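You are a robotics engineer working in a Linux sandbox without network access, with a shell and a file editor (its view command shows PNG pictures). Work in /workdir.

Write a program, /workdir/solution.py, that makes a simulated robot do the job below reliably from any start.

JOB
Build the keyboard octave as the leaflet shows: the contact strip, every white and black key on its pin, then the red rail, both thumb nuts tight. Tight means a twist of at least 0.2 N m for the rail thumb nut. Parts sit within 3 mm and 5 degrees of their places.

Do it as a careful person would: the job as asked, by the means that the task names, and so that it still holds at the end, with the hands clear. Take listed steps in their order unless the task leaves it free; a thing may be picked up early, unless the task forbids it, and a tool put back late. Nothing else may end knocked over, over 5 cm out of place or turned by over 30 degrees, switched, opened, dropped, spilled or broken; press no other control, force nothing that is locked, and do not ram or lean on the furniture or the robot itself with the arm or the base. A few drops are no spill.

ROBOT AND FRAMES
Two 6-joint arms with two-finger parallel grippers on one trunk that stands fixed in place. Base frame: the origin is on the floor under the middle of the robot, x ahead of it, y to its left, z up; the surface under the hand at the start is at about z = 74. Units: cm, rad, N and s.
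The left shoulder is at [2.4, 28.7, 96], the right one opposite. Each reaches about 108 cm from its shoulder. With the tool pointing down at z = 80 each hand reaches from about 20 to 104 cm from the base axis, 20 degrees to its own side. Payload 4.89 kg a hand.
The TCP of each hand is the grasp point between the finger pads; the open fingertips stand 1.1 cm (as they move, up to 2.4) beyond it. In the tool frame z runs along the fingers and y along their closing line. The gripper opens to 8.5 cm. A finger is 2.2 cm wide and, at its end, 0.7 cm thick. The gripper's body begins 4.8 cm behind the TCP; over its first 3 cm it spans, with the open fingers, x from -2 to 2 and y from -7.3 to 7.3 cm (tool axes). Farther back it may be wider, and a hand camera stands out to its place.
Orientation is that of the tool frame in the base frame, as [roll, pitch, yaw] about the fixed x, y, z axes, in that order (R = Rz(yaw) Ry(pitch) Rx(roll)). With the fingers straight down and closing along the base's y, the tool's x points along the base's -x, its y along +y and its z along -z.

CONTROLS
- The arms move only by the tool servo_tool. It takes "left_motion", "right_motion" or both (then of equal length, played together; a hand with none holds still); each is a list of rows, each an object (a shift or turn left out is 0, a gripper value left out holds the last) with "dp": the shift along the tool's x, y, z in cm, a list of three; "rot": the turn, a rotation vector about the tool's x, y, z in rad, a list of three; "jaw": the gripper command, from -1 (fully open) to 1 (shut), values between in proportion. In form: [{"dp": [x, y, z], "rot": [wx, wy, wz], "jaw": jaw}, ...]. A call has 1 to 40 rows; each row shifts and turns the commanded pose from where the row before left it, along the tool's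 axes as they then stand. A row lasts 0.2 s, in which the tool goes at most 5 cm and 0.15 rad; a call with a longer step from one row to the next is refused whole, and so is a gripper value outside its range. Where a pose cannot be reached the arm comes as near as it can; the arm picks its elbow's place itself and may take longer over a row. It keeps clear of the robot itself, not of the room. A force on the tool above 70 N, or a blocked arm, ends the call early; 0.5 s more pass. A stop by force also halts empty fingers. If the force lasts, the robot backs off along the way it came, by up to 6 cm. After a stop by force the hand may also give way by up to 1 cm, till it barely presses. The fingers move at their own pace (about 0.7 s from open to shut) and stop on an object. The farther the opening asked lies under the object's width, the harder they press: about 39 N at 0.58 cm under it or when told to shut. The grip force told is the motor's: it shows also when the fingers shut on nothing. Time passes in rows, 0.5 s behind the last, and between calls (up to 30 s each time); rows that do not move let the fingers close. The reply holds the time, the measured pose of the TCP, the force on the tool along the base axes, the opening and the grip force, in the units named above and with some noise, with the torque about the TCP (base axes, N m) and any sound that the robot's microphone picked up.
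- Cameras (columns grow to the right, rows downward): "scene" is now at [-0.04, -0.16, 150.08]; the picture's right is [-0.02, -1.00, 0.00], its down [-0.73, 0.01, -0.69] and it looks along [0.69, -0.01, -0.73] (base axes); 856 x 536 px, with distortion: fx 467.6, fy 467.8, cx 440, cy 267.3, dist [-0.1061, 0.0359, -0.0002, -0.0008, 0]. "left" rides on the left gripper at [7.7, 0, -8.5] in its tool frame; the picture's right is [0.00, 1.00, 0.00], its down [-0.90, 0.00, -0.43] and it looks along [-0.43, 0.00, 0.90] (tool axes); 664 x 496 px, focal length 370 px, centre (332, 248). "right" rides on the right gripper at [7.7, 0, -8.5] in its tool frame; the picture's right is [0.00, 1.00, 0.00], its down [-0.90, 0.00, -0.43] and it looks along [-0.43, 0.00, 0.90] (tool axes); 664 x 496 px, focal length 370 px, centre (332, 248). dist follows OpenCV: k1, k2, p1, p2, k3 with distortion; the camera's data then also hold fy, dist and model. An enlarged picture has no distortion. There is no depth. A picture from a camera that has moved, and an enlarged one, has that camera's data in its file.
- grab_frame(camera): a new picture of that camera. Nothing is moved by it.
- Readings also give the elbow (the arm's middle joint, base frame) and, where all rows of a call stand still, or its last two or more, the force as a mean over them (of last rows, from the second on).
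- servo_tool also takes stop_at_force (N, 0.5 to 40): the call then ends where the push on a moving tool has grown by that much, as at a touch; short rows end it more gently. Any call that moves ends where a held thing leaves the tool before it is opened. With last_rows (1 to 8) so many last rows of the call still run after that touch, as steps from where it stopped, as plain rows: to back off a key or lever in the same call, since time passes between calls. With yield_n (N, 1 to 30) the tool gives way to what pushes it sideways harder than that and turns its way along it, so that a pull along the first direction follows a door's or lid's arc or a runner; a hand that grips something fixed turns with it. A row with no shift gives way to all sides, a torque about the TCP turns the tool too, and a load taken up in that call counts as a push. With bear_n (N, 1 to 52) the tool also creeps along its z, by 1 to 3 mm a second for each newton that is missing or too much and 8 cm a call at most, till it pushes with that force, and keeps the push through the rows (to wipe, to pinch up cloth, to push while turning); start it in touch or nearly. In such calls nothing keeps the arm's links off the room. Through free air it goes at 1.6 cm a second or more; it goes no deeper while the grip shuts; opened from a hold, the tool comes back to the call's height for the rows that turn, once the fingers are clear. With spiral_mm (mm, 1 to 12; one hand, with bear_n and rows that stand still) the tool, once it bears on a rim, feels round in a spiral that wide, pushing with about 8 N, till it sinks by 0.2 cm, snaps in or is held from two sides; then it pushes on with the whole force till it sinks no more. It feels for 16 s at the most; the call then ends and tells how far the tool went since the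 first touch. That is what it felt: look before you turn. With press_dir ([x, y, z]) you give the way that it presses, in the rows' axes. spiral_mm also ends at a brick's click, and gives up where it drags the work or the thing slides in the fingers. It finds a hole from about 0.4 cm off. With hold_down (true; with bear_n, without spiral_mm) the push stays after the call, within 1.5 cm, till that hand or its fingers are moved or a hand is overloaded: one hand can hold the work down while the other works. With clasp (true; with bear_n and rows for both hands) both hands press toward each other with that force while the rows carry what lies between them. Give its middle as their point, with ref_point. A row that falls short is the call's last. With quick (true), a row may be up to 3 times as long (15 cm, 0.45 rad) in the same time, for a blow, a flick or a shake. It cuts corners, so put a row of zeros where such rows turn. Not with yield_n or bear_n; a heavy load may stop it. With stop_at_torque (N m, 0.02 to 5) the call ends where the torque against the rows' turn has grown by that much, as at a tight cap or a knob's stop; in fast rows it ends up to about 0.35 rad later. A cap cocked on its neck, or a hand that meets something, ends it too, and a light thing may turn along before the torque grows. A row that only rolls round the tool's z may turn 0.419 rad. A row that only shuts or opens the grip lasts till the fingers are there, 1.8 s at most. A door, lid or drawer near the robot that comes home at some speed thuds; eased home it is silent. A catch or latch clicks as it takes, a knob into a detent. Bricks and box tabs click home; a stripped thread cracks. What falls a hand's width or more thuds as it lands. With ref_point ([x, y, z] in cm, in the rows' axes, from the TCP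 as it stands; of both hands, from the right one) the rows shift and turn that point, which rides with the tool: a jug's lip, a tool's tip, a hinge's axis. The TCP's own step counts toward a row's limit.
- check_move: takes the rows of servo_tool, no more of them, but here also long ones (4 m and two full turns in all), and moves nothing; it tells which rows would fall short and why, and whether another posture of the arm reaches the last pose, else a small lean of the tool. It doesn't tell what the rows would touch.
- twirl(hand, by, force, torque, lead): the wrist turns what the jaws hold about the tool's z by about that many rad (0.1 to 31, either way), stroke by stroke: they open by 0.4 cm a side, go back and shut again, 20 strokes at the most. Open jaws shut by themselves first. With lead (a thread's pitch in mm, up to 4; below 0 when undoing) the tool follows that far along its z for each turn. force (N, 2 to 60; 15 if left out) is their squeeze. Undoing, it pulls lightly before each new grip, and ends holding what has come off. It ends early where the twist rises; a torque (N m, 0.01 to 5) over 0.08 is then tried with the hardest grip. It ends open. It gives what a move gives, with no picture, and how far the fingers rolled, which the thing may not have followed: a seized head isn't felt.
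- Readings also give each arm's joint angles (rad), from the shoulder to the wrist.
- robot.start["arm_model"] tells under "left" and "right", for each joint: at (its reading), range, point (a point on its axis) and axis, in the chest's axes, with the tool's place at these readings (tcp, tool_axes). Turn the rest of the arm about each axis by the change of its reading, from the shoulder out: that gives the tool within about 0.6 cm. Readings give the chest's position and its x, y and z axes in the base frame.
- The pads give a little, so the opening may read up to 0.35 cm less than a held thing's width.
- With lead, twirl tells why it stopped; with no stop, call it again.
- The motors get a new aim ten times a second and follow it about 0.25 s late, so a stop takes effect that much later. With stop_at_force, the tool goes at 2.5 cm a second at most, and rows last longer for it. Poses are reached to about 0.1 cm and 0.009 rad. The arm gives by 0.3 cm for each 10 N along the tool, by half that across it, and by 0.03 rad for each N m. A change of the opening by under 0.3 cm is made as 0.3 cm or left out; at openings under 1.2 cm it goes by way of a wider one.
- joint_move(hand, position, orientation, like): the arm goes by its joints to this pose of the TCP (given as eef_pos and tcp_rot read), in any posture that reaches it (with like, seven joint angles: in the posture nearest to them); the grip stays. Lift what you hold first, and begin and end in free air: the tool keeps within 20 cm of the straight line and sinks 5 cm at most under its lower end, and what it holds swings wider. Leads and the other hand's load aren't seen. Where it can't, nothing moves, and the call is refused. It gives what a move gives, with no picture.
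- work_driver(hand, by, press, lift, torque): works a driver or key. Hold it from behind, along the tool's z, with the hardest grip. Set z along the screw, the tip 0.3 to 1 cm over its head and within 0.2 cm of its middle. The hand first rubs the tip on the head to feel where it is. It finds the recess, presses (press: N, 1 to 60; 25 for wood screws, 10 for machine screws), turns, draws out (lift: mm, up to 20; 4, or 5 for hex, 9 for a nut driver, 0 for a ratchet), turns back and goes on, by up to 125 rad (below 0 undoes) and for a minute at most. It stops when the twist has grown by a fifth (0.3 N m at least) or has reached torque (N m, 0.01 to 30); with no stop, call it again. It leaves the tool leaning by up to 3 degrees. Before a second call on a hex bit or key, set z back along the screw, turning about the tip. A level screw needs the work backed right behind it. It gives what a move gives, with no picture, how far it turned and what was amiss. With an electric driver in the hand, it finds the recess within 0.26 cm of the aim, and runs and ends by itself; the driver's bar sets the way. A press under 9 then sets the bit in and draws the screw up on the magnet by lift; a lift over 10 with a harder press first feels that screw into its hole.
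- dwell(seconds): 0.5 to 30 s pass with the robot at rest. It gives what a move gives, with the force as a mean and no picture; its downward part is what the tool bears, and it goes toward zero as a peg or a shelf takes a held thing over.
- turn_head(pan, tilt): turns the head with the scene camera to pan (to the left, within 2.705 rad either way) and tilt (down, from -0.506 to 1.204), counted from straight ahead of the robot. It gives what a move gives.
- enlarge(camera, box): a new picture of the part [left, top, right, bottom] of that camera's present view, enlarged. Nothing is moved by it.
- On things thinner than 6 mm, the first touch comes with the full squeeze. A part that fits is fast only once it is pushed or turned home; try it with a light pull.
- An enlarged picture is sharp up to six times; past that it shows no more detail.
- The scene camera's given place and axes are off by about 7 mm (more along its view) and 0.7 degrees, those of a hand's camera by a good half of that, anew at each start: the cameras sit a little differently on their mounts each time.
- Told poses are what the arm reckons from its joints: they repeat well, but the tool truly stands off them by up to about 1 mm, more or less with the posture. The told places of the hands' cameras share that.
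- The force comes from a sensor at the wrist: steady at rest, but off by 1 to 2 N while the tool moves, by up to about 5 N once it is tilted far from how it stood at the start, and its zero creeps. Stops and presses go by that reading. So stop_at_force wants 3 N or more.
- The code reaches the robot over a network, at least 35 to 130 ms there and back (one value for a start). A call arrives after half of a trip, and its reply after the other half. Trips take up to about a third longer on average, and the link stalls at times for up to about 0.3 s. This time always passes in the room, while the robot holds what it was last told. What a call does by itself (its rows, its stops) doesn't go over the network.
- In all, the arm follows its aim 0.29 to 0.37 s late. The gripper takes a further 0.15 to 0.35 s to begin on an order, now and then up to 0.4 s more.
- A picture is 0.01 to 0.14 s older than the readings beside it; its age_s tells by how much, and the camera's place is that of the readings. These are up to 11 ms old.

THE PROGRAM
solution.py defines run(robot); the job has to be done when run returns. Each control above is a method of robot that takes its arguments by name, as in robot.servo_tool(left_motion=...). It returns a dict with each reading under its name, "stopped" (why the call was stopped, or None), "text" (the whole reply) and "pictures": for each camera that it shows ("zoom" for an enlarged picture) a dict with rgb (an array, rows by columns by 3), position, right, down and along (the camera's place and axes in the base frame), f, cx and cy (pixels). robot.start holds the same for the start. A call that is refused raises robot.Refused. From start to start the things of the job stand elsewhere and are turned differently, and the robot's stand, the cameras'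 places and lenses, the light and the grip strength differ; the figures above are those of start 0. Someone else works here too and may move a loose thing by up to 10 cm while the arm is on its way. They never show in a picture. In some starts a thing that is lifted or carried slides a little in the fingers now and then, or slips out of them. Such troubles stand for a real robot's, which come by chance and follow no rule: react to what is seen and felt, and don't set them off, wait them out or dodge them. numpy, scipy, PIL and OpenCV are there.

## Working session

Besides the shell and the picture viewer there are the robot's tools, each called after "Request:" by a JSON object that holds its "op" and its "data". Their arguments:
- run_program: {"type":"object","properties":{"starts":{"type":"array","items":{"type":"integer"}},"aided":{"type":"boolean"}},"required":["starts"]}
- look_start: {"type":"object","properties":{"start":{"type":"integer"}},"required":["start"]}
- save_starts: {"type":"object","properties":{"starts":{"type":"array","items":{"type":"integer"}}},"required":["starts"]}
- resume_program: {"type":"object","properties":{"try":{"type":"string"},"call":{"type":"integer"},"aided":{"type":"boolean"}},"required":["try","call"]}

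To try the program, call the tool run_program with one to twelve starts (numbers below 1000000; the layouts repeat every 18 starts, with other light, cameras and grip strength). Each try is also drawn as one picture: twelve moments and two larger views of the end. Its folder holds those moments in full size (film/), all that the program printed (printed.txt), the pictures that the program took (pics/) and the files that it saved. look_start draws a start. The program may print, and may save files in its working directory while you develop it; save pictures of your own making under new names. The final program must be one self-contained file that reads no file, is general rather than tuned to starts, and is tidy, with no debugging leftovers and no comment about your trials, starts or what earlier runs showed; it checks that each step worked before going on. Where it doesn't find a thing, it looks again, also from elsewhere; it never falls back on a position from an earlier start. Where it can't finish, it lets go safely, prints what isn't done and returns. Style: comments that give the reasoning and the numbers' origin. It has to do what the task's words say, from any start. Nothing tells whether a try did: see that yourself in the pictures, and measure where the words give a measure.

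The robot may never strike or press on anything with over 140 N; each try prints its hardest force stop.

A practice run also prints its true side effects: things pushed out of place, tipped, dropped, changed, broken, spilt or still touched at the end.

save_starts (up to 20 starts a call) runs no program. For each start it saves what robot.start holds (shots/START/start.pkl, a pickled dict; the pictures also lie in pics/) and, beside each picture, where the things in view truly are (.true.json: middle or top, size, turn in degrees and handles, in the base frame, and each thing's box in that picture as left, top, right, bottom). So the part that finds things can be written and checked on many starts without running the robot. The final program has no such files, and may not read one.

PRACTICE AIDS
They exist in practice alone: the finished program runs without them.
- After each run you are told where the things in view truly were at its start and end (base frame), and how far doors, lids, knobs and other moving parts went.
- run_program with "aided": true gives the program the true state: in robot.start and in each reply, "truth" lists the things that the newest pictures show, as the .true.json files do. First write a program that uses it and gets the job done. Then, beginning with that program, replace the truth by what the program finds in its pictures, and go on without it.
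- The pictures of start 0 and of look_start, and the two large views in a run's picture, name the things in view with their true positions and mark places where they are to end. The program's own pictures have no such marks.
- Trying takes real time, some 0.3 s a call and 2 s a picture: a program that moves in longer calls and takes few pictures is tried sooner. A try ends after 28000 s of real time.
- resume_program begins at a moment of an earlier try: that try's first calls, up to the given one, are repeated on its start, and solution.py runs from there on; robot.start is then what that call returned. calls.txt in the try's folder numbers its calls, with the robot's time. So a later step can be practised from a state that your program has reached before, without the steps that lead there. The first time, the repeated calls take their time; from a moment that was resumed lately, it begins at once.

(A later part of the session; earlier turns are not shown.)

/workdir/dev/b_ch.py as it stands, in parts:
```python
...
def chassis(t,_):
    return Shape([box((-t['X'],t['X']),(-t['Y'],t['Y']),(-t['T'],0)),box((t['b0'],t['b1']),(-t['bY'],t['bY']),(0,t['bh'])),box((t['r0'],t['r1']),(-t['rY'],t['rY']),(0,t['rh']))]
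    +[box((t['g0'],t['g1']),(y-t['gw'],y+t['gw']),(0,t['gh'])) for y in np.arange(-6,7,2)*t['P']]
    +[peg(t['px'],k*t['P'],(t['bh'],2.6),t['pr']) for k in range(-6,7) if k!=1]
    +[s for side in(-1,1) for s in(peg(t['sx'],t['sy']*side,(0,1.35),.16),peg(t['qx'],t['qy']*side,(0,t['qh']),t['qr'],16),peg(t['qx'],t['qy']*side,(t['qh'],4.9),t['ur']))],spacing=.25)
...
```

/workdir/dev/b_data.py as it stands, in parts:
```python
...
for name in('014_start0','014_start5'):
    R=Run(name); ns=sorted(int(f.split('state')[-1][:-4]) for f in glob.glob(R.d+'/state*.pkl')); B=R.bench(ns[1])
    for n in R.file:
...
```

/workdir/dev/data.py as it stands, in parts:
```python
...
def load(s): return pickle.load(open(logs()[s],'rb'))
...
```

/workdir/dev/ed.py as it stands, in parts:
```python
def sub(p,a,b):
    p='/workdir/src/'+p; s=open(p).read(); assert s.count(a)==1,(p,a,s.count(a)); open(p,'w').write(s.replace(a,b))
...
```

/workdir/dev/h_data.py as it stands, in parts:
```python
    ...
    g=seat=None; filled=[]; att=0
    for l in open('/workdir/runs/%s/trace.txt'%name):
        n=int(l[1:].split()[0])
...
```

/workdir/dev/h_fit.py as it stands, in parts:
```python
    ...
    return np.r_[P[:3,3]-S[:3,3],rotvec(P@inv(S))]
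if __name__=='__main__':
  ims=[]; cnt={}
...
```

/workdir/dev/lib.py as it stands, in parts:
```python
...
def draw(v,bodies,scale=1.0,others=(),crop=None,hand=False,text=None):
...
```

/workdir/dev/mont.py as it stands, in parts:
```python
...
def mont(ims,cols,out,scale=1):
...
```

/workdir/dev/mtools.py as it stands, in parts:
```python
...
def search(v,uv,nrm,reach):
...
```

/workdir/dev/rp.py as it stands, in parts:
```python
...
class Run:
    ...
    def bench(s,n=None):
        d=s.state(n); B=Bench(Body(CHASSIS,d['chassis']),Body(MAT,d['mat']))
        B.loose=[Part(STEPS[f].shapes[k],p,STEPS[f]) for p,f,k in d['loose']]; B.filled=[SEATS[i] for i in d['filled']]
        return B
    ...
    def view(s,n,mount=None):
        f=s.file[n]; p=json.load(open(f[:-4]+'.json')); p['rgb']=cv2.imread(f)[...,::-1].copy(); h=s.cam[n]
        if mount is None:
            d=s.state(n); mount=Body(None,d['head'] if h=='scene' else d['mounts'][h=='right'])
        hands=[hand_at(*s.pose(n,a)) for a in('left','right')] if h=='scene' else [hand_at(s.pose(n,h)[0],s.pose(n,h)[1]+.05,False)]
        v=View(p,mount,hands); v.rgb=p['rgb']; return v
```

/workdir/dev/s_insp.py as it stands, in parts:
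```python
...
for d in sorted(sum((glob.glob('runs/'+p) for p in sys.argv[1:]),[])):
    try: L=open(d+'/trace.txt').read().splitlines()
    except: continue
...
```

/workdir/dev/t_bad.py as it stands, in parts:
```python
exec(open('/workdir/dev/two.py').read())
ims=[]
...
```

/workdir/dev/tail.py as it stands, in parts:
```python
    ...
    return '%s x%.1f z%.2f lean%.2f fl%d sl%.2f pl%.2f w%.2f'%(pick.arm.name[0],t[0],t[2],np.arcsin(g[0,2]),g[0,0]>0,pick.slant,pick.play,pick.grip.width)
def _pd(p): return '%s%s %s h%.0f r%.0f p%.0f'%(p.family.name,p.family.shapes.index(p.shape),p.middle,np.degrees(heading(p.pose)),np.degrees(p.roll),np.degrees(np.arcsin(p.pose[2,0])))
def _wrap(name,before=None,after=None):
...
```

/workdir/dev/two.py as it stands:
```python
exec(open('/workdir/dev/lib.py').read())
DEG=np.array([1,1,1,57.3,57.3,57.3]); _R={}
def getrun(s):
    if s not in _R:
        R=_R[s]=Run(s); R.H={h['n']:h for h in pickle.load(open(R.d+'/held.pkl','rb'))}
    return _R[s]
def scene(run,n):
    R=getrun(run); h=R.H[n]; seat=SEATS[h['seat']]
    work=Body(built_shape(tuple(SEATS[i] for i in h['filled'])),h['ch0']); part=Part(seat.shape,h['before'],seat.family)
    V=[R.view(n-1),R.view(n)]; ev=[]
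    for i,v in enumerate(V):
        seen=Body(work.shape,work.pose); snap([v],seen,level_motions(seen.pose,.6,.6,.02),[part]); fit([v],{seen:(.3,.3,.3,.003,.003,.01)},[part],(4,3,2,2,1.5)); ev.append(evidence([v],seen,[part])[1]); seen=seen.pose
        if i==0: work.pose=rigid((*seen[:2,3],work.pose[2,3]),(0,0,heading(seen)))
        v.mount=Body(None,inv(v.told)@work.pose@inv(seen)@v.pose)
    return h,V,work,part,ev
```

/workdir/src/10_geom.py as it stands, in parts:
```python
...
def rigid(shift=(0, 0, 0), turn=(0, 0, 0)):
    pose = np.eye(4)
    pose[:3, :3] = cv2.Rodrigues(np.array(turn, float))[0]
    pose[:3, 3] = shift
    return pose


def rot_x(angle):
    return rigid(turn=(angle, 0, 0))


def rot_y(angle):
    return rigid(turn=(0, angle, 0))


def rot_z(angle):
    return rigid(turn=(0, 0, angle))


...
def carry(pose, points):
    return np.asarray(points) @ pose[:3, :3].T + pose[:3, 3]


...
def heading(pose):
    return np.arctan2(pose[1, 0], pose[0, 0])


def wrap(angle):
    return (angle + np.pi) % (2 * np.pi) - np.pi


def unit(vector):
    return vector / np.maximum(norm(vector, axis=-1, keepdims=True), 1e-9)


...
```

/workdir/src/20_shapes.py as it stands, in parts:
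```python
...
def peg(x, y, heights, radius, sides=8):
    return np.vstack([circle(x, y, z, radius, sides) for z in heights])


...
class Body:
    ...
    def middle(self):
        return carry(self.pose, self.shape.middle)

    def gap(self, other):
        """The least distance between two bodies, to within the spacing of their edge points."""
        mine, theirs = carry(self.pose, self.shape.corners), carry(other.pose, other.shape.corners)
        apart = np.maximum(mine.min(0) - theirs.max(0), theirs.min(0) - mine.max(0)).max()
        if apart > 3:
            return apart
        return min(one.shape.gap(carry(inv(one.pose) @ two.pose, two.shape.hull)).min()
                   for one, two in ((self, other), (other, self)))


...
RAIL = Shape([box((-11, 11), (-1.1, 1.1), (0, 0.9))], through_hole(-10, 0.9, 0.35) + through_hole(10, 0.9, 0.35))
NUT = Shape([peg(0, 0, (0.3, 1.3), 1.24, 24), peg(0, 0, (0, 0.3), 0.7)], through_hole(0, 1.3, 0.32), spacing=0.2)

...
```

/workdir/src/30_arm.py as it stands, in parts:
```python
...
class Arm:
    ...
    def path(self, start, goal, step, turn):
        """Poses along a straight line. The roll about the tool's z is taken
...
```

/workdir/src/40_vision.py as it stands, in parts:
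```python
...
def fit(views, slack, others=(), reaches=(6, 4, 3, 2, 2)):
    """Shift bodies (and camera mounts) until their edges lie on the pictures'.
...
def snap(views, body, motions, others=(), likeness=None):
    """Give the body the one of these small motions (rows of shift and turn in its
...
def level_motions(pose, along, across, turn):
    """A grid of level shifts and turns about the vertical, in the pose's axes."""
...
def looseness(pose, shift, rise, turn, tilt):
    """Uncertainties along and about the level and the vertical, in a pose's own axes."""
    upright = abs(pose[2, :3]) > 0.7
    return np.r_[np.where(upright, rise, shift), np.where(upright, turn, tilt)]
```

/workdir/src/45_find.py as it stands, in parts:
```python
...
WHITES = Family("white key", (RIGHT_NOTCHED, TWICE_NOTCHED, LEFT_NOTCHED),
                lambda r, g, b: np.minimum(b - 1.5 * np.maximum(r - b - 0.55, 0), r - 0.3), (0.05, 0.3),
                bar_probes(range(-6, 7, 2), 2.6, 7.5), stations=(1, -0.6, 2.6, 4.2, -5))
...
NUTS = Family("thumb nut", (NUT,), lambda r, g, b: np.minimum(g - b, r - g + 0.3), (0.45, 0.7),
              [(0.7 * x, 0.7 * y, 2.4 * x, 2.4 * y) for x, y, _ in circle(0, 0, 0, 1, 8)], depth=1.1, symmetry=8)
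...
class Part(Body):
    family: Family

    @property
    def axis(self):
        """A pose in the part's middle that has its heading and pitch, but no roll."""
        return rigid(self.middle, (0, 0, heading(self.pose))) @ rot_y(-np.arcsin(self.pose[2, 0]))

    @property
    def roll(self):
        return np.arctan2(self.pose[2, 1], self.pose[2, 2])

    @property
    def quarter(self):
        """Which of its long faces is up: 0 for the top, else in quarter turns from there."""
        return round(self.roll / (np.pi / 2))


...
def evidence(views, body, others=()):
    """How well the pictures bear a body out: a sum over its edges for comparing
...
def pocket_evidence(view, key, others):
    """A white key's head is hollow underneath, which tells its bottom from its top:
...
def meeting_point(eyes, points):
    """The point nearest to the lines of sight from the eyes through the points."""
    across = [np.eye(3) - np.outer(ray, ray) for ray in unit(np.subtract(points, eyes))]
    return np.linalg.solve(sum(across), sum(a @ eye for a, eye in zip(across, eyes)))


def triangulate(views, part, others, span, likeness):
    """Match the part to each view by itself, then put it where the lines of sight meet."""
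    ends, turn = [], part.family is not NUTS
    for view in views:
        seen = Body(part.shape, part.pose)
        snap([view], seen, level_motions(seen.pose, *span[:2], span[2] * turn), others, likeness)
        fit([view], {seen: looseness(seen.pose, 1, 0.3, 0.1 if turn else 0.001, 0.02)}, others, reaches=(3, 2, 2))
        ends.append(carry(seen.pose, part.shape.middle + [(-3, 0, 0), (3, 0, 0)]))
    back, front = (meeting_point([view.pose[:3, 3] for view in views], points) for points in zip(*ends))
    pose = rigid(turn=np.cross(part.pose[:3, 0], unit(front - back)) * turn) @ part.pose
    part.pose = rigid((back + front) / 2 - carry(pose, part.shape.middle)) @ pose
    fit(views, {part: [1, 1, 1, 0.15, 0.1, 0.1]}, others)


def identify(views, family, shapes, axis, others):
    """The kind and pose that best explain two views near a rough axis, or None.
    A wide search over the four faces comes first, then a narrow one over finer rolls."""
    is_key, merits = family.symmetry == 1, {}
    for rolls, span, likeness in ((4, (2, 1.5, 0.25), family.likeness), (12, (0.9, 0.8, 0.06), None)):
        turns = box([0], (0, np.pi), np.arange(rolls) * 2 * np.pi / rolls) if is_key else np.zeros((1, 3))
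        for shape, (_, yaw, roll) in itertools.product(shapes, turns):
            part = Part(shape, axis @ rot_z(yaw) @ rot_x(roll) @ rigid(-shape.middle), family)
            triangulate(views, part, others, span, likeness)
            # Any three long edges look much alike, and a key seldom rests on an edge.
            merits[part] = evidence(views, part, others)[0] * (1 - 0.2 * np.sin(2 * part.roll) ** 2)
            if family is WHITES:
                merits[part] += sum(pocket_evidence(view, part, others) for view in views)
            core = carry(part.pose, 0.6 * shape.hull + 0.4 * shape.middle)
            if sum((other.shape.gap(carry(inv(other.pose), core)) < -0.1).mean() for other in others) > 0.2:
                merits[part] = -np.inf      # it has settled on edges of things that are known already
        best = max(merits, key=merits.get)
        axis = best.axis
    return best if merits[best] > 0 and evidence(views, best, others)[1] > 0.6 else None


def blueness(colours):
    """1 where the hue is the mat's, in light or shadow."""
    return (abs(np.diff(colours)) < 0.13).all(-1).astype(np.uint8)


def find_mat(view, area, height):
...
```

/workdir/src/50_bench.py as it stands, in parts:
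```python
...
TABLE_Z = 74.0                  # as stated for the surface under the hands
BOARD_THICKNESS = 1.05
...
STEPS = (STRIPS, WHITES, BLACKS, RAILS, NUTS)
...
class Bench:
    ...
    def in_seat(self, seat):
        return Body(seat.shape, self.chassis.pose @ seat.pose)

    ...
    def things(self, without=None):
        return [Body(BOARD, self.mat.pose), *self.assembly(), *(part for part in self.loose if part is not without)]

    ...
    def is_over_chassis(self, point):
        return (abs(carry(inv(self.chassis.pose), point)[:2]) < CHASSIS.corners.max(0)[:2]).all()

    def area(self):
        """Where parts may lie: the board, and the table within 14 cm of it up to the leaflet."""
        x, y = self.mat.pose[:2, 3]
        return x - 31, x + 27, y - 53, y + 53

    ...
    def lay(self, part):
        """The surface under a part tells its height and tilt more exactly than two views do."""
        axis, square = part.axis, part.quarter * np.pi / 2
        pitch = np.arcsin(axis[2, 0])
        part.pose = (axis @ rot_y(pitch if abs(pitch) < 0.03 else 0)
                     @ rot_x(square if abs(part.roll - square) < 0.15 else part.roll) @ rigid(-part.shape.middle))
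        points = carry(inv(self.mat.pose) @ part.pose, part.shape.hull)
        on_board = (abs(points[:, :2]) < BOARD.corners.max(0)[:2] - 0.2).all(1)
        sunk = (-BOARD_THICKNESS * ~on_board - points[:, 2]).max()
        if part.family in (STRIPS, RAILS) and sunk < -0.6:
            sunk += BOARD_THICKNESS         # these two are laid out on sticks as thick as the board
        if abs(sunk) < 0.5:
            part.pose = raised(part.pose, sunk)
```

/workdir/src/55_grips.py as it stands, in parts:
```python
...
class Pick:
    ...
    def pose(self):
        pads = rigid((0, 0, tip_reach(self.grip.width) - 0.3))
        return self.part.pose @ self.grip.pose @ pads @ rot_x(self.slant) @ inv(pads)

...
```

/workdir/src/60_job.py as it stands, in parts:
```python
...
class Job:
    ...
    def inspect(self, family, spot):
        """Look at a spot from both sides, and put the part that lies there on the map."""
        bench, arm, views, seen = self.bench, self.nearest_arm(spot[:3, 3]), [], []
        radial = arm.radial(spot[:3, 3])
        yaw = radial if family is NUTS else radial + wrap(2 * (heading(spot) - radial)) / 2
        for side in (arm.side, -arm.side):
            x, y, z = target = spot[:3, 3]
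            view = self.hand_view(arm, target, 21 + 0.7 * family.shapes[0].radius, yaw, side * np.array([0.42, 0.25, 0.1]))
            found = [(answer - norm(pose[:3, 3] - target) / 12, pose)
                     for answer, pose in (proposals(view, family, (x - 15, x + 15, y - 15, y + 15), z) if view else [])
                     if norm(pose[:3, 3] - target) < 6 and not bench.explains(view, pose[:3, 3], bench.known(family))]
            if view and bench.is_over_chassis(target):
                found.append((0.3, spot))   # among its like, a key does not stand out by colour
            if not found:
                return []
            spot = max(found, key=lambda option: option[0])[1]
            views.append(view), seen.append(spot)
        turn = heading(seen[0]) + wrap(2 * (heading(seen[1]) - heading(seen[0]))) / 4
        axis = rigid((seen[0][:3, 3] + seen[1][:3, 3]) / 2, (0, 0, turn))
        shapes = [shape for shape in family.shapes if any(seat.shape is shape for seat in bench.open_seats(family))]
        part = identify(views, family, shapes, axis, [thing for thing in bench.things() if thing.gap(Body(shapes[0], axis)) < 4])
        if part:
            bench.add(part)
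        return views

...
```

View /workdir/pics/bad.png

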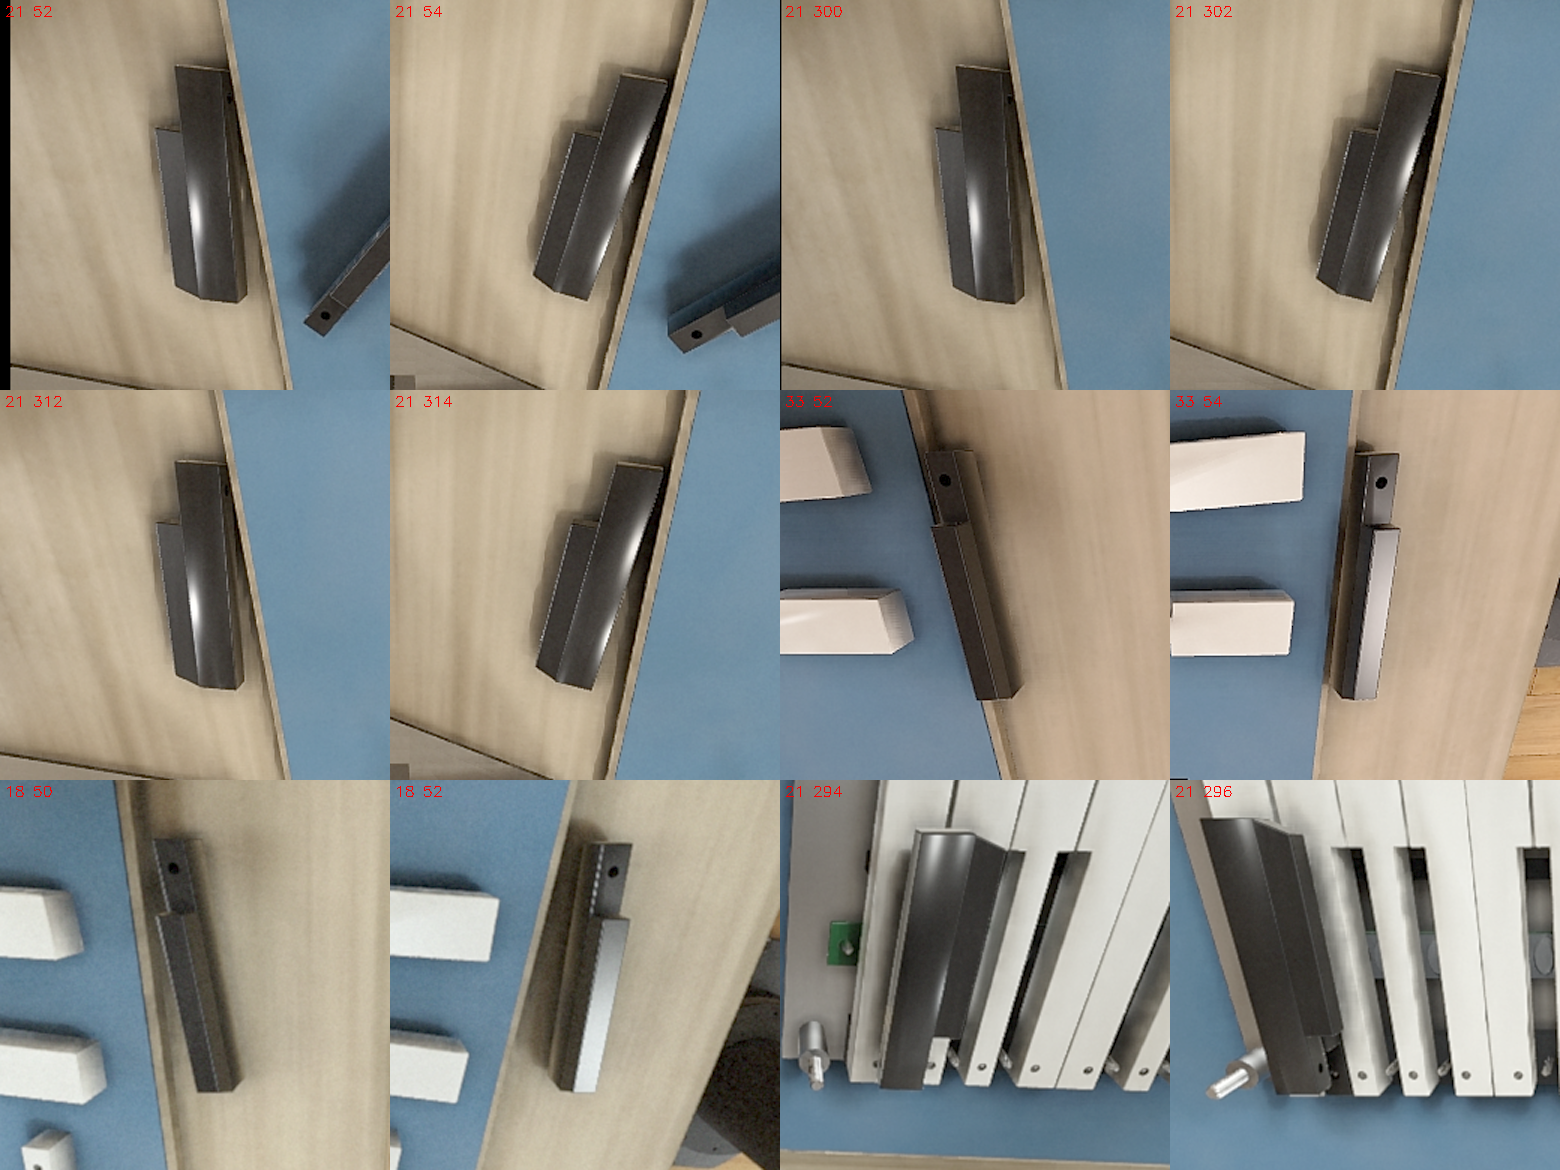

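```bash
cd /workdir && cp -r src src_bak3 && cat > dev/mk_insp.py <<'EOF'
# collect inspections (views + reference) from aided runs
exec(open('/workdir/dev/two.py').read())
import re,sys
FAM={f.name:f for f in STEPS}; out=[]
for d in sorted(sum((glob.glob('/workdir/runs/'+p) for p in sys.argv[2:]),[])):
    try: R=Run(d); L=open(d+'/trace.txt').read().splitlines()
    except Exception as e: print(d,e); continue
    prev=0
    for l in L:
        m=re.match(r'\[(\d+) \d+\] inspect (.*?) \[(.*?)\] -> (.*)',l); n=int(l[1:l.index(' ')]) if l[:1]=='[' else prev
        if m:
            shots=[k for k in sorted(R.file) if prev<k<=n and R.cam[k]!='scene'][-2:]
            t=re.search(r"'(.*?) \[(.*?)\] h(\S+) r(\S+) p(\S+)', 'true (.*?) \[(.*?)\] yaw(\S+) tilt(\d+)",m.group(4))
            if len(shots)==2 and shots[1]-shots[0]<=3:
                out.append(dict(run=os.path.basename(d),n=n,shots=shots,family=m.group(2),spot=np.array(m.group(3).split(),float),
                   est=t and (t.group(1),np.array(t.group(2).split(),float),float(t.group(3)),float(t.group(4)),float(t.group(5))),
                   true=t and (t.group(6),np.array(t.group(7).split(','),float),float(t.group(8)),float(t.group(9)))))
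        prev=n
pickle.dump(out,open(sys.argv[1],'wb')); print(len(out))
EOF
OMP_NUM_THREADS=1 python dev/mk_insp.py dev/insp.pkl '016_*' '017_*'
cat > dev/t_id.py <<'EOF'
exec(open('/workdir/dev/two.py').read())
import sys
FAM={f.name:f for f in STEPS}
class FakeJob(Job):
    def __init__(s,bench,views): s.bench=bench; s.views=list(views); s.doubted=[]
    def nearest_arm(s,p):
        class A: side=1; radial=lambda s,p:0.
        return A()
    def hand_view(s,*a,**k): return s.views.pop(0)
def replay(c):
    R=getrun(c['run']); B=R.bench(c['n']); fam=FAM[c['family']]
    later=[int(f.split('state')[-1][:-4]) for f in glob.glob(R.d+'/state*.pkl')]; later=[k for k in later if k>=c['n']]
    if later and not B.loose: B.loose=R.bench(min(later)).loose[:0]
    B.loose=[p for p in B.loose if not(p.family is fam and norm(p.middle[:2]-c['spot'])<3)]
    B.filled=[s for s in B.filled if not(s.family is fam is NUTS and norm(B.in_seat(s).middle[:2]-c['spot'])<2)]
    V=[R.view(k) for k in c['shots']]; J=FakeJob(B,V); before=list(B.loose)
    p=np.r_[c['spot'],0]; z=TABLE_Z+2.3 if not B.is_over_chassis(p) else B.chassis.pose[2,3]+3.5
    x=R.pose(c['shots'][0],R.cam[c['shots'][0]])[0]
    t=time.process_time(); J.inspect(fam,rigid((*c['spot'],z),(0,0,heading(x)))); t=time.process_time()-t
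    new=[p for p in B.loose if p not in before]
    return (new[0] if new else None),V,B,t
def pd(p): return p and '%s%s %s h%.0f r%.0f p%.0f'%(p.family.name,p.family.shapes.index(p.shape),p.middle.round(2),np.degrees(heading(p.pose)),np.degrees(p.roll),np.degrees(np.arcsin(p.pose[2,0])))
if __name__=='__main__':
    C=pickle.load(open(sys.argv[1],'rb')); kind=sys.argv[2]; k,m=int(sys.argv[3]),int(sys.argv[4]); only=len(sys.argv)>5
    good=0;tt=[]
    for c in [c for c in C if kind in c['family']][k::m]:
        wasok=c['est'] and norm(c['est'][1]-c['true'][1])<.45 and not('nut' in c['family'] and c['true'][3]>20)
        if only and wasok: continue
        p,V,B,t=replay(c); tt.append(t)
        ok=p and c['true'] and norm(p.middle-c['true'][1])<.45 and abs(np.degrees(np.arccos(p.pose[2,2]))-c['true'][3])<8
        if ok and wasok and p.family.symmetry==1: ok=abs(wrap(heading(p.pose)-np.radians(c['est'][2])))<.1 and c['est'][0]==pd(p)[:len(c['est'][0])]
        good+=bool(ok)
        if not ok or not wasok: print('OK ' if ok else '?? ',c['run'],c['n'],c['spot'],'|',pd(p),'| was',c['est'] and c['est'][1:],'| true',c['true'] and c['true'][1:],flush=True)
    print('good',good,'of',len(tt),'time',np.mean(tt),np.max(tt))
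EOF
(OMP_NUM_THREADS=1 python dev/t_id.py dev/insp.pkl black 0 2 only > /tmp/a0.txt & OMP_NUM_THREADS=1 python dev/t_id.py dev/insp.pkl black 1 2 only > /tmp/a1.txt; wait); cat /tmp/a0.txt /tmp/a1.txt | cut -c1-230
```

```text
/workdir/runs/016_start41 [Errno 2] No such file or directory: '/workdir/runs/016_start41/calls.pkl'
317
??  016_start14 28 [ 87.19 -41.6 ] | black key0 [ 89.15 -43.74  75.41] h-152 r0 p0 | was None | true None
??  016_start14 48 [100.94 -27.85] | black key0 [103.08 -29.38  76.13] h156 r0 p8 | was None | true None
??  016_start14 251 [101.17 -27.73] | black key0 [103.11 -29.37  76.09] h156 r0 p8 | was None | true None
??  016_start18 52 [ 59.28 -27.2 ] | black key0 [ 60.23 -27.9   74.45] h-83 r0 p-0 | was (array([ 60.26, -28.07,  75.53]), -83.0, -27.0, -0.0) | true (array([ 59.8, -27.7,  75.4]), -174.0, 0.0)
OK  016_start18 298 [ 60.08 -27.67] | black key0 [ 60.04 -27.68  75.42] h-84 r0 p-0 | was (array([ 60.64, -28.31,  74.41]), -83.0, 0.0, 0.0) | true (array([ 60.2, -27.6,  75.4]), -174.0, 0.0)
??  016_start3 28 [ 85.91 -39.8 ] | black key0 [ 88.52 -40.75  74.56] h-106 r-90 p-0 | was None | true None
??  016_start3 260 [ 86.05 -39.67] | black key0 [ 88.55 -40.74  74.53] h-106 r-90 p-0 | was None | true None
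??  016_start3 289 [88.8  34.83] | None | was None | true None
??  016_start3 374 [83.92 -3.08] | None | was (array([81.49, -2.71, 77.51]), -5.0, -108.0, 0.0) | true (array([81.6, -1.8, 78.1]), -95.0, 0.0)
??  016_start3 455 [81.17 -2.91] | None | was (array([81.56, -2.67, 77.6 ]), -5.0, -105.0, 0.0) | true (array([81.6, -1.8, 78.1]), -95.0, 0.0)
??  016_start3 473 [80.84 -2.63] | None | was (array([81.97, -3.38, 78.53]), 175.0, -152.0, -0.0) | true (array([81.6, -1.8, 78.1]), -95.0, 0.0)
??  016_start3 491 [81.33 -2.81] | black key0 [79.53 -1.06 81.05] h175 r61 p-0 | was (array([81.5 , -3.49, 77.74]), 175.0, -161.0, -0.0) | true (array([81.6, -1.8, 78.1]), -95.0, 0.0)
OK  017_start21 302 [ 95.19 -22.14] | black key0 [ 98.17 -22.75  74.46] h-97 r-90 p-0 | was (array([ 97.17, -22.48,  72.62]), -96.0, 34.0, 2.0) | true (array([ 98.3, -22.6,  74.6]), 4.0, 90.0)
??  017_start21 657 [88.69 34.86] | None | was None | true None
good 2 of 14 time 1.7092722637857143 2.62872932
??  016_start14 279 [101.17 -27.73] | black key0 [103.07 -29.39  76.1 ] h156 r0 p8 | was None | true None
??  016_start3 198 [ 86.05 -39.42] | black key0 [ 88.55 -40.76  74.53] h-107 r-90 p0 | was None | true None
??  016_start3 284 [ 86.8  -39.17] | black key0 [ 88.53 -40.74  74.53] h-106 r-90 p-0 | was None | true None
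??  016_start3 294 [83.3  -4.17] | black key0 [84.72 -4.02 75.27] h-2 r179 p-0 | was (array([83.97, -3.09, 77.36]), 180.0, -58.0, 0.0) | true (array([81.1, -3.1, 77.6]), -90.0, 0.0)
??  016_start3 446 [81.49 -2.71] | black key0 [79.16 -1.3  81.02] h-4 r176 p2 | was (array([81.17, -2.91, 78.08]), -9.0, -105.0, 10.0) | true (array([81.6, -1.8, 78.1]), -95.0, 0.0)
??  016_start3 464 [81.56 -2.67] | black key0 [81.51 -1.91 80.51] h-5 r-5 p-0 | was (array([80.84, -2.63, 77.58]), 175.0, 106.0, -0.0) | true (array([81.6, -1.8, 78.1]), -95.0, 0.0)
??  016_start3 482 [81.97 -3.38] | black key0 [81.2  -2.33 79.44] h-5 r3 p-0 | was (array([81.33, -2.81, 78.13]), -13.0, -87.0, -5.0) | true (array([81.6, -1.8, 78.1]), -95.0, 0.0)
??  017_start21 54 [ 94.92 -22.38] | black key0 [ 96.31 -23.33  78.15] h-91 r0 p-13 | was (array([ 96.31, -23.32,  78.16]), -91.0, 0.0, -13.0) | true (array([ 98.3, -22.6,  74.6]), 4.0, 90.0)
??  017_start21 296 [83.17  0.32] | None | was None | true None
??  017_start21 314 [ 96.51 -23.12] | black key0 [ 97.07 -23.83  76.4 ] h-91 r-90 p-10 | was (array([ 97.07, -23.83,  76.4 ]), -91.0, -90.0, -10.0) | true (array([ 98.3, -22.6,  74.6]), 4.0, 90.0)
??  017_start33 54 [ 60.54 -14.38] | black key0 [ 61.86 -14.46  74.31] h-89 r0 p0 | was (array([ 61.77, -14.54,  74.31]), -89.0, 0.0, -2.0) | true (array([ 61.2, -14.5,  75.4]), -180.0, 0.0)
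good 0 of 11 time 2.2035611365454546 3.027621107
```

```bash
cd /workdir && cat dev/ed.py && python - <<'EOF'
exec(open('dev/ed.py').read())
f='src/45_find.py'
s=open(f).read()
a=s.index('def triangulate('); b=s.index('def blueness(')
new='''def triangulate(views, part, others, span, likeness):
    """Match the part to each view by itself, then put it where the lines of sight meet."""
    ends = []
    for view in views:
        seen = Body(part.shape, part.pose)
        snap([view], seen, level_motions(seen.pose, *span), others, likeness)
        fit([view], {seen: looseness(seen.pose, 1, 0.3, 0.1, 0.02)}, others, reaches=(3, 2, 2))
        ends.append(carry(seen.pose, part.shape.middle + [(-3, 0, 0), (3, 0, 0)]))
    back, front = (meeting_point([view.pose[:3, 3] for view in views], points) for points in zip(*ends))
    pose = rigid(turn=np.cross(part.pose[:3, 0], unit(front - back)) * (part.family is not NUTS)) @ part.pose
    part.pose = rigid((back + front) / 2 - carry(pose, part.shape.middle)) @ pose


def rest_on(floor, views, part, others, span, likeness):
    """Slide the part along the line of sight until it lies at that height, and match it to both views at once."""
    sight = sum(unit(view.pose[:3, 3] - part.middle) for view in views)
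    part.pose = rigid(sight / sight[2] * (floor - part.lowest)) @ part.pose
    snap(views, part, level_motions(part.pose, *span), others, likeness)


def merit(views, part, others, floors):
    """The evidence for a part, less what is unlikely about its pose."""
    core = carry(part.pose, 0.6 * part.shape.hull + 0.4 * part.shape.middle)
    if sum((other.shape.gap(carry(inv(other.pose), core)) < -0.1).mean() for other in others) > 0.2:
        return -np.inf      # it has settled on edges of things that are known already
    # Any three long edges look much alike, and a key seldom rests on an edge or off the floor.
    total = evidence(views, part, others)[0] * (1 - 0.2 * np.sin(2 * part.roll) ** 2)
    total *= 1 if abs(floors - part.lowest).min() < 0.4 else 0.8
    return total + sum(pocket_evidence(view, part, others) for view in views if part.family is WHITES)


def attitudes(family, count):
    """Ways to lie along an axis, as (yaw, roll). A nut lies on either face, or stands on its rim."""
    if family is NUTS:
        return [(0, 0), (0, np.pi)] + [(yaw, np.pi / 2) for yaw in np.arange(count) * 2 * np.pi / count + 0 * count]
    if family.symmetry > 1:
        return [(0, 0)]
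    return [(yaw, roll) for yaw in (0, np.pi) for roll in np.arange(count) * 2 * np.pi / count]


def identify(views, family, shapes, axis, others, floors):
    """The kind and pose that best explain two views near a rough axis, or None.
    A wide search in quarter turns comes first, then a narrow one in twelfths."""
    merits = {}
    for count, span, likeness, starts in ((4, (2, 1.5, 0.25), family.likeness, [None, *floors]),
                                          (12, (0.9, 0.8, 0.06), None, [None])):
        for shape, (yaw, roll), floor in itertools.product(shapes, attitudes(family, count), starts):
            part = Part(shape, axis @ rot_z(yaw) @ rot_x(roll) @ rigid(-shape.middle), family)
            if floor is None:
                triangulate(views, part, others, span, likeness)
            else:
                rest_on(floor, views, part, others, span, likeness)
            fit(views, {part: [1, 1, 1, 0.15, 0.1, 0.1]}, others)
            merits[part] = merit(views, part, others, floors)
        best = max(merits, key=merits.get)
        axis = best.axis
    return best if merits[best] > 0 and evidence(views, best, others)[1] > 0.6 else None


'''
open(f,'w').write(s[:a]+new+s[b:])
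sub('src/20_shapes.py','''    def gap(self, other):
        """The least distance between two bodies''','''    @property
    def lowest(self):
        return carry(self.pose, self.shape.corners)[:, 2].min()

    def gap(self, other):
        """The least distance between two bodies''')
sub('src/20_shapes.py','peg(0, 0, (0, 0.3), 0.7)]','peg(0, 0, (0, 0.3), 0.75, 16)]')
sub('src/50_bench.py','''    def area(self):''','''    def floors(self, point):
        """The heights at which a part is likely to lie there: on the table or the mat, or on the bars or the keys."""
        if self.is_over_chassis(point):
            return self.chassis.pose[2, 3] + np.array([1.0, 2.8])
        return self.mat.pose[2, 3] + np.array([-BOARD_THICKNESS, 0])

    def area(self):''')
sub('src/60_job.py','''        part = identify(views, family, shapes, axis, [thing for thing in bench.things() if thing.gap(Body(shapes[0], axis)) < 4])
''','''        near = [thing for thing in bench.things() if thing.gap(Body(shapes[0], axis)) < 4]
        part = identify(views, family, shapes, axis, near, bench.floors(axis[:3, 3]))
''')
EOF
(OMP_NUM_THREADS=1 python dev/t_id.py dev/insp.pkl black 0 2 > /tmp/a0.txt & OMP_NUM_THREADS=1 python dev/t_id.py dev/insp.pkl black 1 2 > /tmp/a1.txt; wait); cat /tmp/a0.txt /tmp/a1.txt | cut -c1-230
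```

```text
def sub(p,a,b):
    p='/workdir/src/'+p; s=open(p).read(); assert s.count(a)==1,(p,a,s.count(a)); open(p,'w').write(s.replace(a,b))
def between(p,a,b,new):
    p='/workdir/src/'+p; s=open(p).read(); assert s.count(a)==1,(p,a,s.count(a)); i=s.index(a); j=s.index(b,i) if b else len(s); open(p,'w').write(s[:i]+new+s[j:])Traceback (most recent call last):
  File "<stdin>", line 66, in <module>
  File "<string>", line 2, in sub
FileNotFoundError: [Errno 2] No such file or directory: '/workdir/src/src/20_shapes.py'
Traceback (most recent call last):
  File "/workdir/dev/t_id.py", line 29, in <module>
    p,V,B,t=replay(c); tt.append(t)
            ~~~~~~^^^
  File "/workdir/dev/t_id.py", line 19, in replay
    t=time.process_time(); J.inspect(fam,rigid((*c['spot'],z),(0,0,heading(x)))); t=time.process_time()-t
                           ~~~~~~~~~^^^^^^^^^^^^^^^^^^^^^^^^^^^^^^^^^^^^^^^^^^^^
  File "/workdir/src/60_job.py", line 157, in inspect
    part = identify(views, family, shapes, axis, [thing for thing in bench.things() if thing.gap(Body(shapes[0], axis)) < 4])
TypeError: identify() missing 1 required positional argument: 'floors'
Traceback (most recent call last):
  File "/workdir/dev/t_id.py", line 29, in <module>
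    p,V,B,t=replay(c); tt.append(t)
            ~~~~~~^^^
  File "/workdir/dev/t_id.py", line 19, in replay
    t=time.process_time(); J.inspect(fam,rigid((*c['spot'],z),(0,0,heading(x)))); t=time.process_time()-t
                           ~~~~~~~~~^^^^^^^^^^^^^^^^^^^^^^^^^^^^^^^^^^^^^^^^^^^^
  File "/workdir/src/60_job.py", line 157, in inspect
    part = identify(views, family, shapes, axis, [thing for thing in bench.things() if thing.gap(Body(shapes[0], axis)) < 4])
TypeError: identify() missing 1 required positional argument: 'floors'
```

```bash
cd /workdir && python - <<'EOF'
exec(open('dev/ed.py').read())
sub('45_find.py','for yaw in np.arange(count) * 2 * np.pi / count + 0 * count]','for yaw in np.arange(12) * np.pi / 6]')
sub('20_shapes.py','''    def gap(self, other):
        """The least distance between two bodies''','''    @property
    def lowest(self):
        return carry(self.pose, self.shape.corners)[:, 2].min()

    def gap(self, other):
        """The least distance between two bodies''')
sub('20_shapes.py','peg(0, 0, (0, 0.3), 0.7)]','peg(0, 0, (0, 0.3), 0.75, 16)]')
sub('50_bench.py','''    def area(self):''','''    def floors(self, point):
        """The heights at which a part is likely to lie there: on the table or the mat, or on the bars or the keys."""
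        if self.is_over_chassis(point):
            return self.chassis.pose[2, 3] + np.array([1.0, 2.8])
        return self.mat.pose[2, 3] + np.array([-BOARD_THICKNESS, 0])

    def area(self):''')
sub('60_job.py','''        part = identify(views, family, shapes, axis, [thing for thing in bench.things() if thing.gap(Body(shapes[0], axis)) < 4])
''','''        near = [thing for thing in bench.things() if thing.gap(Body(shapes[0], axis)) < 4]
        part = identify(views, family, shapes, axis, near, bench.floors(axis[:3, 3]))
''')
sub('50_bench.py','rot_y(pitch if abs(pitch) < 0.03 else 0)','rot_y(pitch if abs(pitch) * part.shape.radius < 0.22 else 0)')
EOF
(OMP_NUM_THREADS=1 python dev/t_id.py dev/insp.pkl black 0 2 > /tmp/a0.txt & OMP_NUM_THREADS=1 python dev/t_id.py dev/insp.pkl black 1 2 > /tmp/a1.txt; wait); cat /tmp/a0.txt /tmp/a1.txt | cut -c1-230
```

```text
??  016_start14 28 [ 87.19 -41.6 ] | black key0 [ 89.15 -43.74  75.41] h-152 r0 p-0 | was None | true None
??  016_start14 48 [100.94 -27.85] | black key0 [103.08 -29.38  76.13] h156 r0 p8 | was None | true None
??  016_start14 251 [101.17 -27.73] | black key0 [103.11 -29.37  76.09] h156 r0 p8 | was None | true None
??  016_start18 32 [ 93.53 -41.95] | black key0 [ 94.42 -42.51  76.49] h124 r0 p0 | was (array([ 94.31, -42.44,  76.22]), 123.0, 0.0, 9.0) | true (array([ 94.5, -42.5,  76.2]), 33.0, 9.0)
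OK  016_start18 52 [ 59.28 -27.2 ] | black key0 [ 59.62 -27.7   75.44] h-84 r0 p0 | was (array([ 60.26, -28.07,  75.53]), -83.0, -27.0, -0.0) | true (array([ 59.8, -27.7,  75.4]), -174.0, 0.0)
OK  016_start18 298 [ 60.08 -27.67] | black key0 [ 60.05 -27.67  75.42] h-84 r0 p0 | was (array([ 60.64, -28.31,  74.41]), -83.0, 0.0, 0.0) | true (array([ 60.2, -27.6,  75.4]), -174.0, 0.0)
??  016_start3 28 [ 85.91 -39.8 ] | black key0 [ 88.52 -40.75  74.56] h-106 r-90 p0 | was None | true None
??  016_start3 260 [ 86.05 -39.67] | black key0 [ 88.54 -40.74  74.53] h-106 r-90 p-0 | was None | true None
??  016_start3 289 [88.8  34.83] | None | was None | true None
??  016_start3 374 [83.92 -3.08] | None | was (array([81.49, -2.71, 77.51]), -5.0, -108.0, 0.0) | true (array([81.6, -1.8, 78.1]), -95.0, 0.0)
??  016_start3 455 [81.17 -2.91] | black key0 [81.01 -2.32 79.76] h-5 r168 p0 | was (array([81.56, -2.67, 77.6 ]), -5.0, -105.0, 0.0) | true (array([81.6, -1.8, 78.1]), -95.0, 0.0)
??  016_start3 473 [80.84 -2.63] | black key0 [81.7  -2.25 79.23] h-5 r119 p-0 | was (array([81.97, -3.38, 78.53]), 175.0, -152.0, -0.0) | true (array([81.6, -1.8, 78.1]), -95.0, 0.0)
??  016_start3 491 [81.33 -2.81] | black key0 [80.9  -2.22 79.73] h-5 r169 p0 | was (array([81.5 , -3.49, 77.74]), 175.0, -161.0, -0.0) | true (array([81.6, -1.8, 78.1]), -95.0, 0.0)
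OK  017_start21 302 [ 95.19 -22.14] | black key0 [ 98.17 -22.75  74.46] h-97 r-90 p-0 | was (array([ 97.17, -22.48,  72.62]), -96.0, 34.0, 2.0) | true (array([ 98.3, -22.6,  74.6]), 4.0, 90.0)
??  017_start21 657 [88.69 34.86] | None | was None | true None
good 60 of 72 time 3.0828851669861117 4.44486930299999
??  016_start14 279 [101.17 -27.73] | black key0 [103.07 -29.39  76.1 ] h156 r0 p8 | was None | true None
??  016_start3 198 [ 86.05 -39.42] | black key0 [ 88.55 -40.76  74.53] h-107 r-90 p0 | was None | true None
??  016_start3 284 [ 86.8  -39.17] | black key0 [ 88.53 -40.74  74.53] h-106 r-90 p-0 | was None | true None
??  016_start3 294 [83.3  -4.17] | black key0 [81.85 -3.49 79.38] h-180 r95 p0 | was (array([83.97, -3.09, 77.36]), 180.0, -58.0, 0.0) | true (array([81.1, -3.1, 77.6]), -90.0, 0.0)
??  016_start3 446 [81.49 -2.71] | black key0 [81.63 -1.92 80.39] h-5 r-5 p-0 | was (array([81.17, -2.91, 78.08]), -9.0, -105.0, 10.0) | true (array([81.6, -1.8, 78.1]), -95.0, 0.0)
??  016_start3 464 [81.56 -2.67] | black key0 [81.99 -2.45 79.64] h-5 r168 p0 | was (array([80.84, -2.63, 77.58]), 175.0, 106.0, -0.0) | true (array([81.6, -1.8, 78.1]), -95.0, 0.0)
??  016_start3 482 [81.97 -3.38] | black key0 [82.09 -2.13 78.98] h-5 r95 p0 | was (array([81.33, -2.81, 78.13]), -13.0, -87.0, -5.0) | true (array([81.6, -1.8, 78.1]), -95.0, 0.0)
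OK  017_start21 54 [ 94.92 -22.38] | black key0 [ 98.17 -22.72  74.43] h-97 r-90 p-0 | was (array([ 96.31, -23.32,  78.16]), -91.0, 0.0, -13.0) | true (array([ 98.3, -22.6,  74.6]), 4.0, 90.0)
??  017_start21 296 [83.17  0.32] | None | was None | true None
OK  017_start21 314 [ 96.51 -23.12] | black key0 [ 98.15 -22.76  74.46] h-97 r-90 p-0 | was (array([ 97.07, -23.83,  76.4 ]), -91.0, -90.0, -10.0) | true (array([ 98.3, -22.6,  74.6]), 4.0, 90.0)
??  017_start21 664 [82.69 -6.39] | black key0 [81.97 -5.68 78.19] h7 r180 p-9 | was (array([81.85, -6.07, 77.64]), 20.0, -55.0, 17.0) | true (array([82. , -6. , 77.8]), -93.0, 57.0)
OK  017_start33 54 [ 60.54 -14.38] | black key0 [ 61.26 -14.56  75.44] h-90 r0 p-0 | was (array([ 61.77, -14.54,  74.31]), -89.0, 0.0, -2.0) | true (array([ 61.2, -14.5,  75.4]), -180.0, 0.0)
good 62 of 71 time 3.088058394929576 4.510954342000005
```

```bash
cd /workdir && cat > dev/t_id2.py <<'EOF'
__name__='x'
exec(open('/workdir/dev/t_id.py').read())
C=pickle.load(open(sys.argv[1],'rb')); _m=merit; ims=[]
for a in sys.argv[2:]:
    run,n=a.split(':'); c=[c for c in C if c['run']==run and c['n']==int(n)][0]; log=[]
    def merit(v,p,o,f):
        m=_m(v,p,o,f); log.append((m,evidence(v,p,o),len(log),Part(p.shape,p.pose,p.family),o)); return m
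    p,V,B,t=replay(c); print(run,n,'true',c['true'])
    log.sort(key=lambda x:-x[0])
    for m,e,i,q,o in log[:7]: print('  %3d %.0f ev %.0f %.2f'%(i,m,*e),pd(q),'low %.2f'%q.lowest)
    if log: ims+=[draw(v,[log[0][3]],1.5,log[0][4],crop=200) for v in V]
mont(ims,4,'/workdir/pics/id2.png')
EOF
OMP_NUM_THREADS=1 python dev/t_id2.py dev/insp.pkl 016_start18:32 017_start21:664 017_start21:296 016_start3:446
```

```text
016_start18 32 true ('loose black ', array([ 94.5, -42.5,  76.2]), 33.0, 9.0)
    2 351 ev 351 0.72 black key0 [ 94.42 -42.51  76.57] h124 r-0 p1 low 74.99
   24 350 ev 350 0.72 black key0 [ 94.42 -42.5   76.57] h124 r-0 p2 low 74.98
    0 317 ev 317 0.74 black key0 [ 94.07 -42.13  76.27] h123 r-2 p9 low 74.01
   36 280 ev 280 0.65 black key0 [ 94.36 -42.34  76.77] h-57 r-0 p-6 low 74.77
   12 244 ev 245 0.78 black key0 [ 94.25 -42.27  76.04] h-57 r3 p6 low 74.04
    7 237 ev 238 0.65 black key0 [ 94.17 -42.19  75.43] h124 r-177 p2 low 73.82
   19 236 ev 237 0.67 black key0 [ 94.22 -42.25  75.43] h-56 r177 p-2 low 73.88
017_start21 664 true ('loose black ', array([82. , -6. , 77.8]), -93.0, 57.0)
   30 183 ev 183 0.65 black key0 [81.97 -5.68 78.19] h7 r180 p-9 low 76.36
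   34 151 ev 229 0.75 black key0 [82.08 -6.5  76.67] h11 r-56 p-2 low 75.25
   27 143 ev 143 0.59 black key0 [81.87 -5.65 77.65] h6 r90 p-8 low 76.37
   10 142 ev 142 0.54 black key0 [81.98 -5.88 77.03] h9 r-94 p-3 low 76.18
   15 140 ev 180 0.54 black key0 [81.92 -6.11 77.33] h-162 r79 p-24 low 74.55
   12 130 ev 163 0.64 black key0 [82.16 -6.31 77.14] h-160 r2 p-17 low 74.27
   33 129 ev 163 0.62 black key0 [82.16 -6.27 76.23] h7 r-95 p-8 low 74.97
017_start21 296 true None
   33 100 ev 125 0.57 black key0 [82.42 -1.63 80.5 ] h8 r-89 p-2 low 79.74
   27 82 ev 104 0.54 black key0 [82.66 -1.28 79.17] h10 r96 p-13 low 77.51
   30 67 ev 67 0.52 black key0 [82.42 -1.05 79.93] h9 r179 p-11 low 78.01
   34 58 ev 84 0.48 black key0 [82.47 -1.35 79.75] h10 r-62 p-13 low 77.49
   40 40 ev 59 0.52 black key0 [82.63 -1.12 78.93] h-171 r119 p1 low 77.72
   36 40 ev 49 0.51 black key0 [82.45 -1.01 79.27] h-169 r0 p-4 low 77.47
    2 39 ev 39 0.43 black key0 [82.38 -1.53 79.71] h13 r-1 p-1 low 78.15
016_start3 446 true ('loose black ', array([81.6, -1.8, 78.1]), -95.0, 0.0)
   24 233 ev 293 0.73 black key0 [81.63 -1.92 80.39] h-5 r-5 p-0 low 78.89
   36 213 ev 215 0.66 black key0 [81.77 -1.97 80.45] h177 r5 p4 low 78.65
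   20 212 ev 212 0.47 black key0 [81.66 -1.9  80.03] h-5 r180 p0 low 78.56
   30 207 ev 207 0.47 black key0 [81.94 -1.92 80.03] h-5 r180 p0 low 78.55
    8 185 ev 185 0.43 black key0 [81.66 -1.9  80.03] h175 r-180 p-0 low 78.57
   25 182 ev 215 0.46 black key0 [81.42 -1.9  80.38] h-5 r30 p-0 low 78.85
   34 176 ev 267 0.70 black key0 [81.28 -1.57 80.54] h-6 r-55 p-2 low 79.06
```

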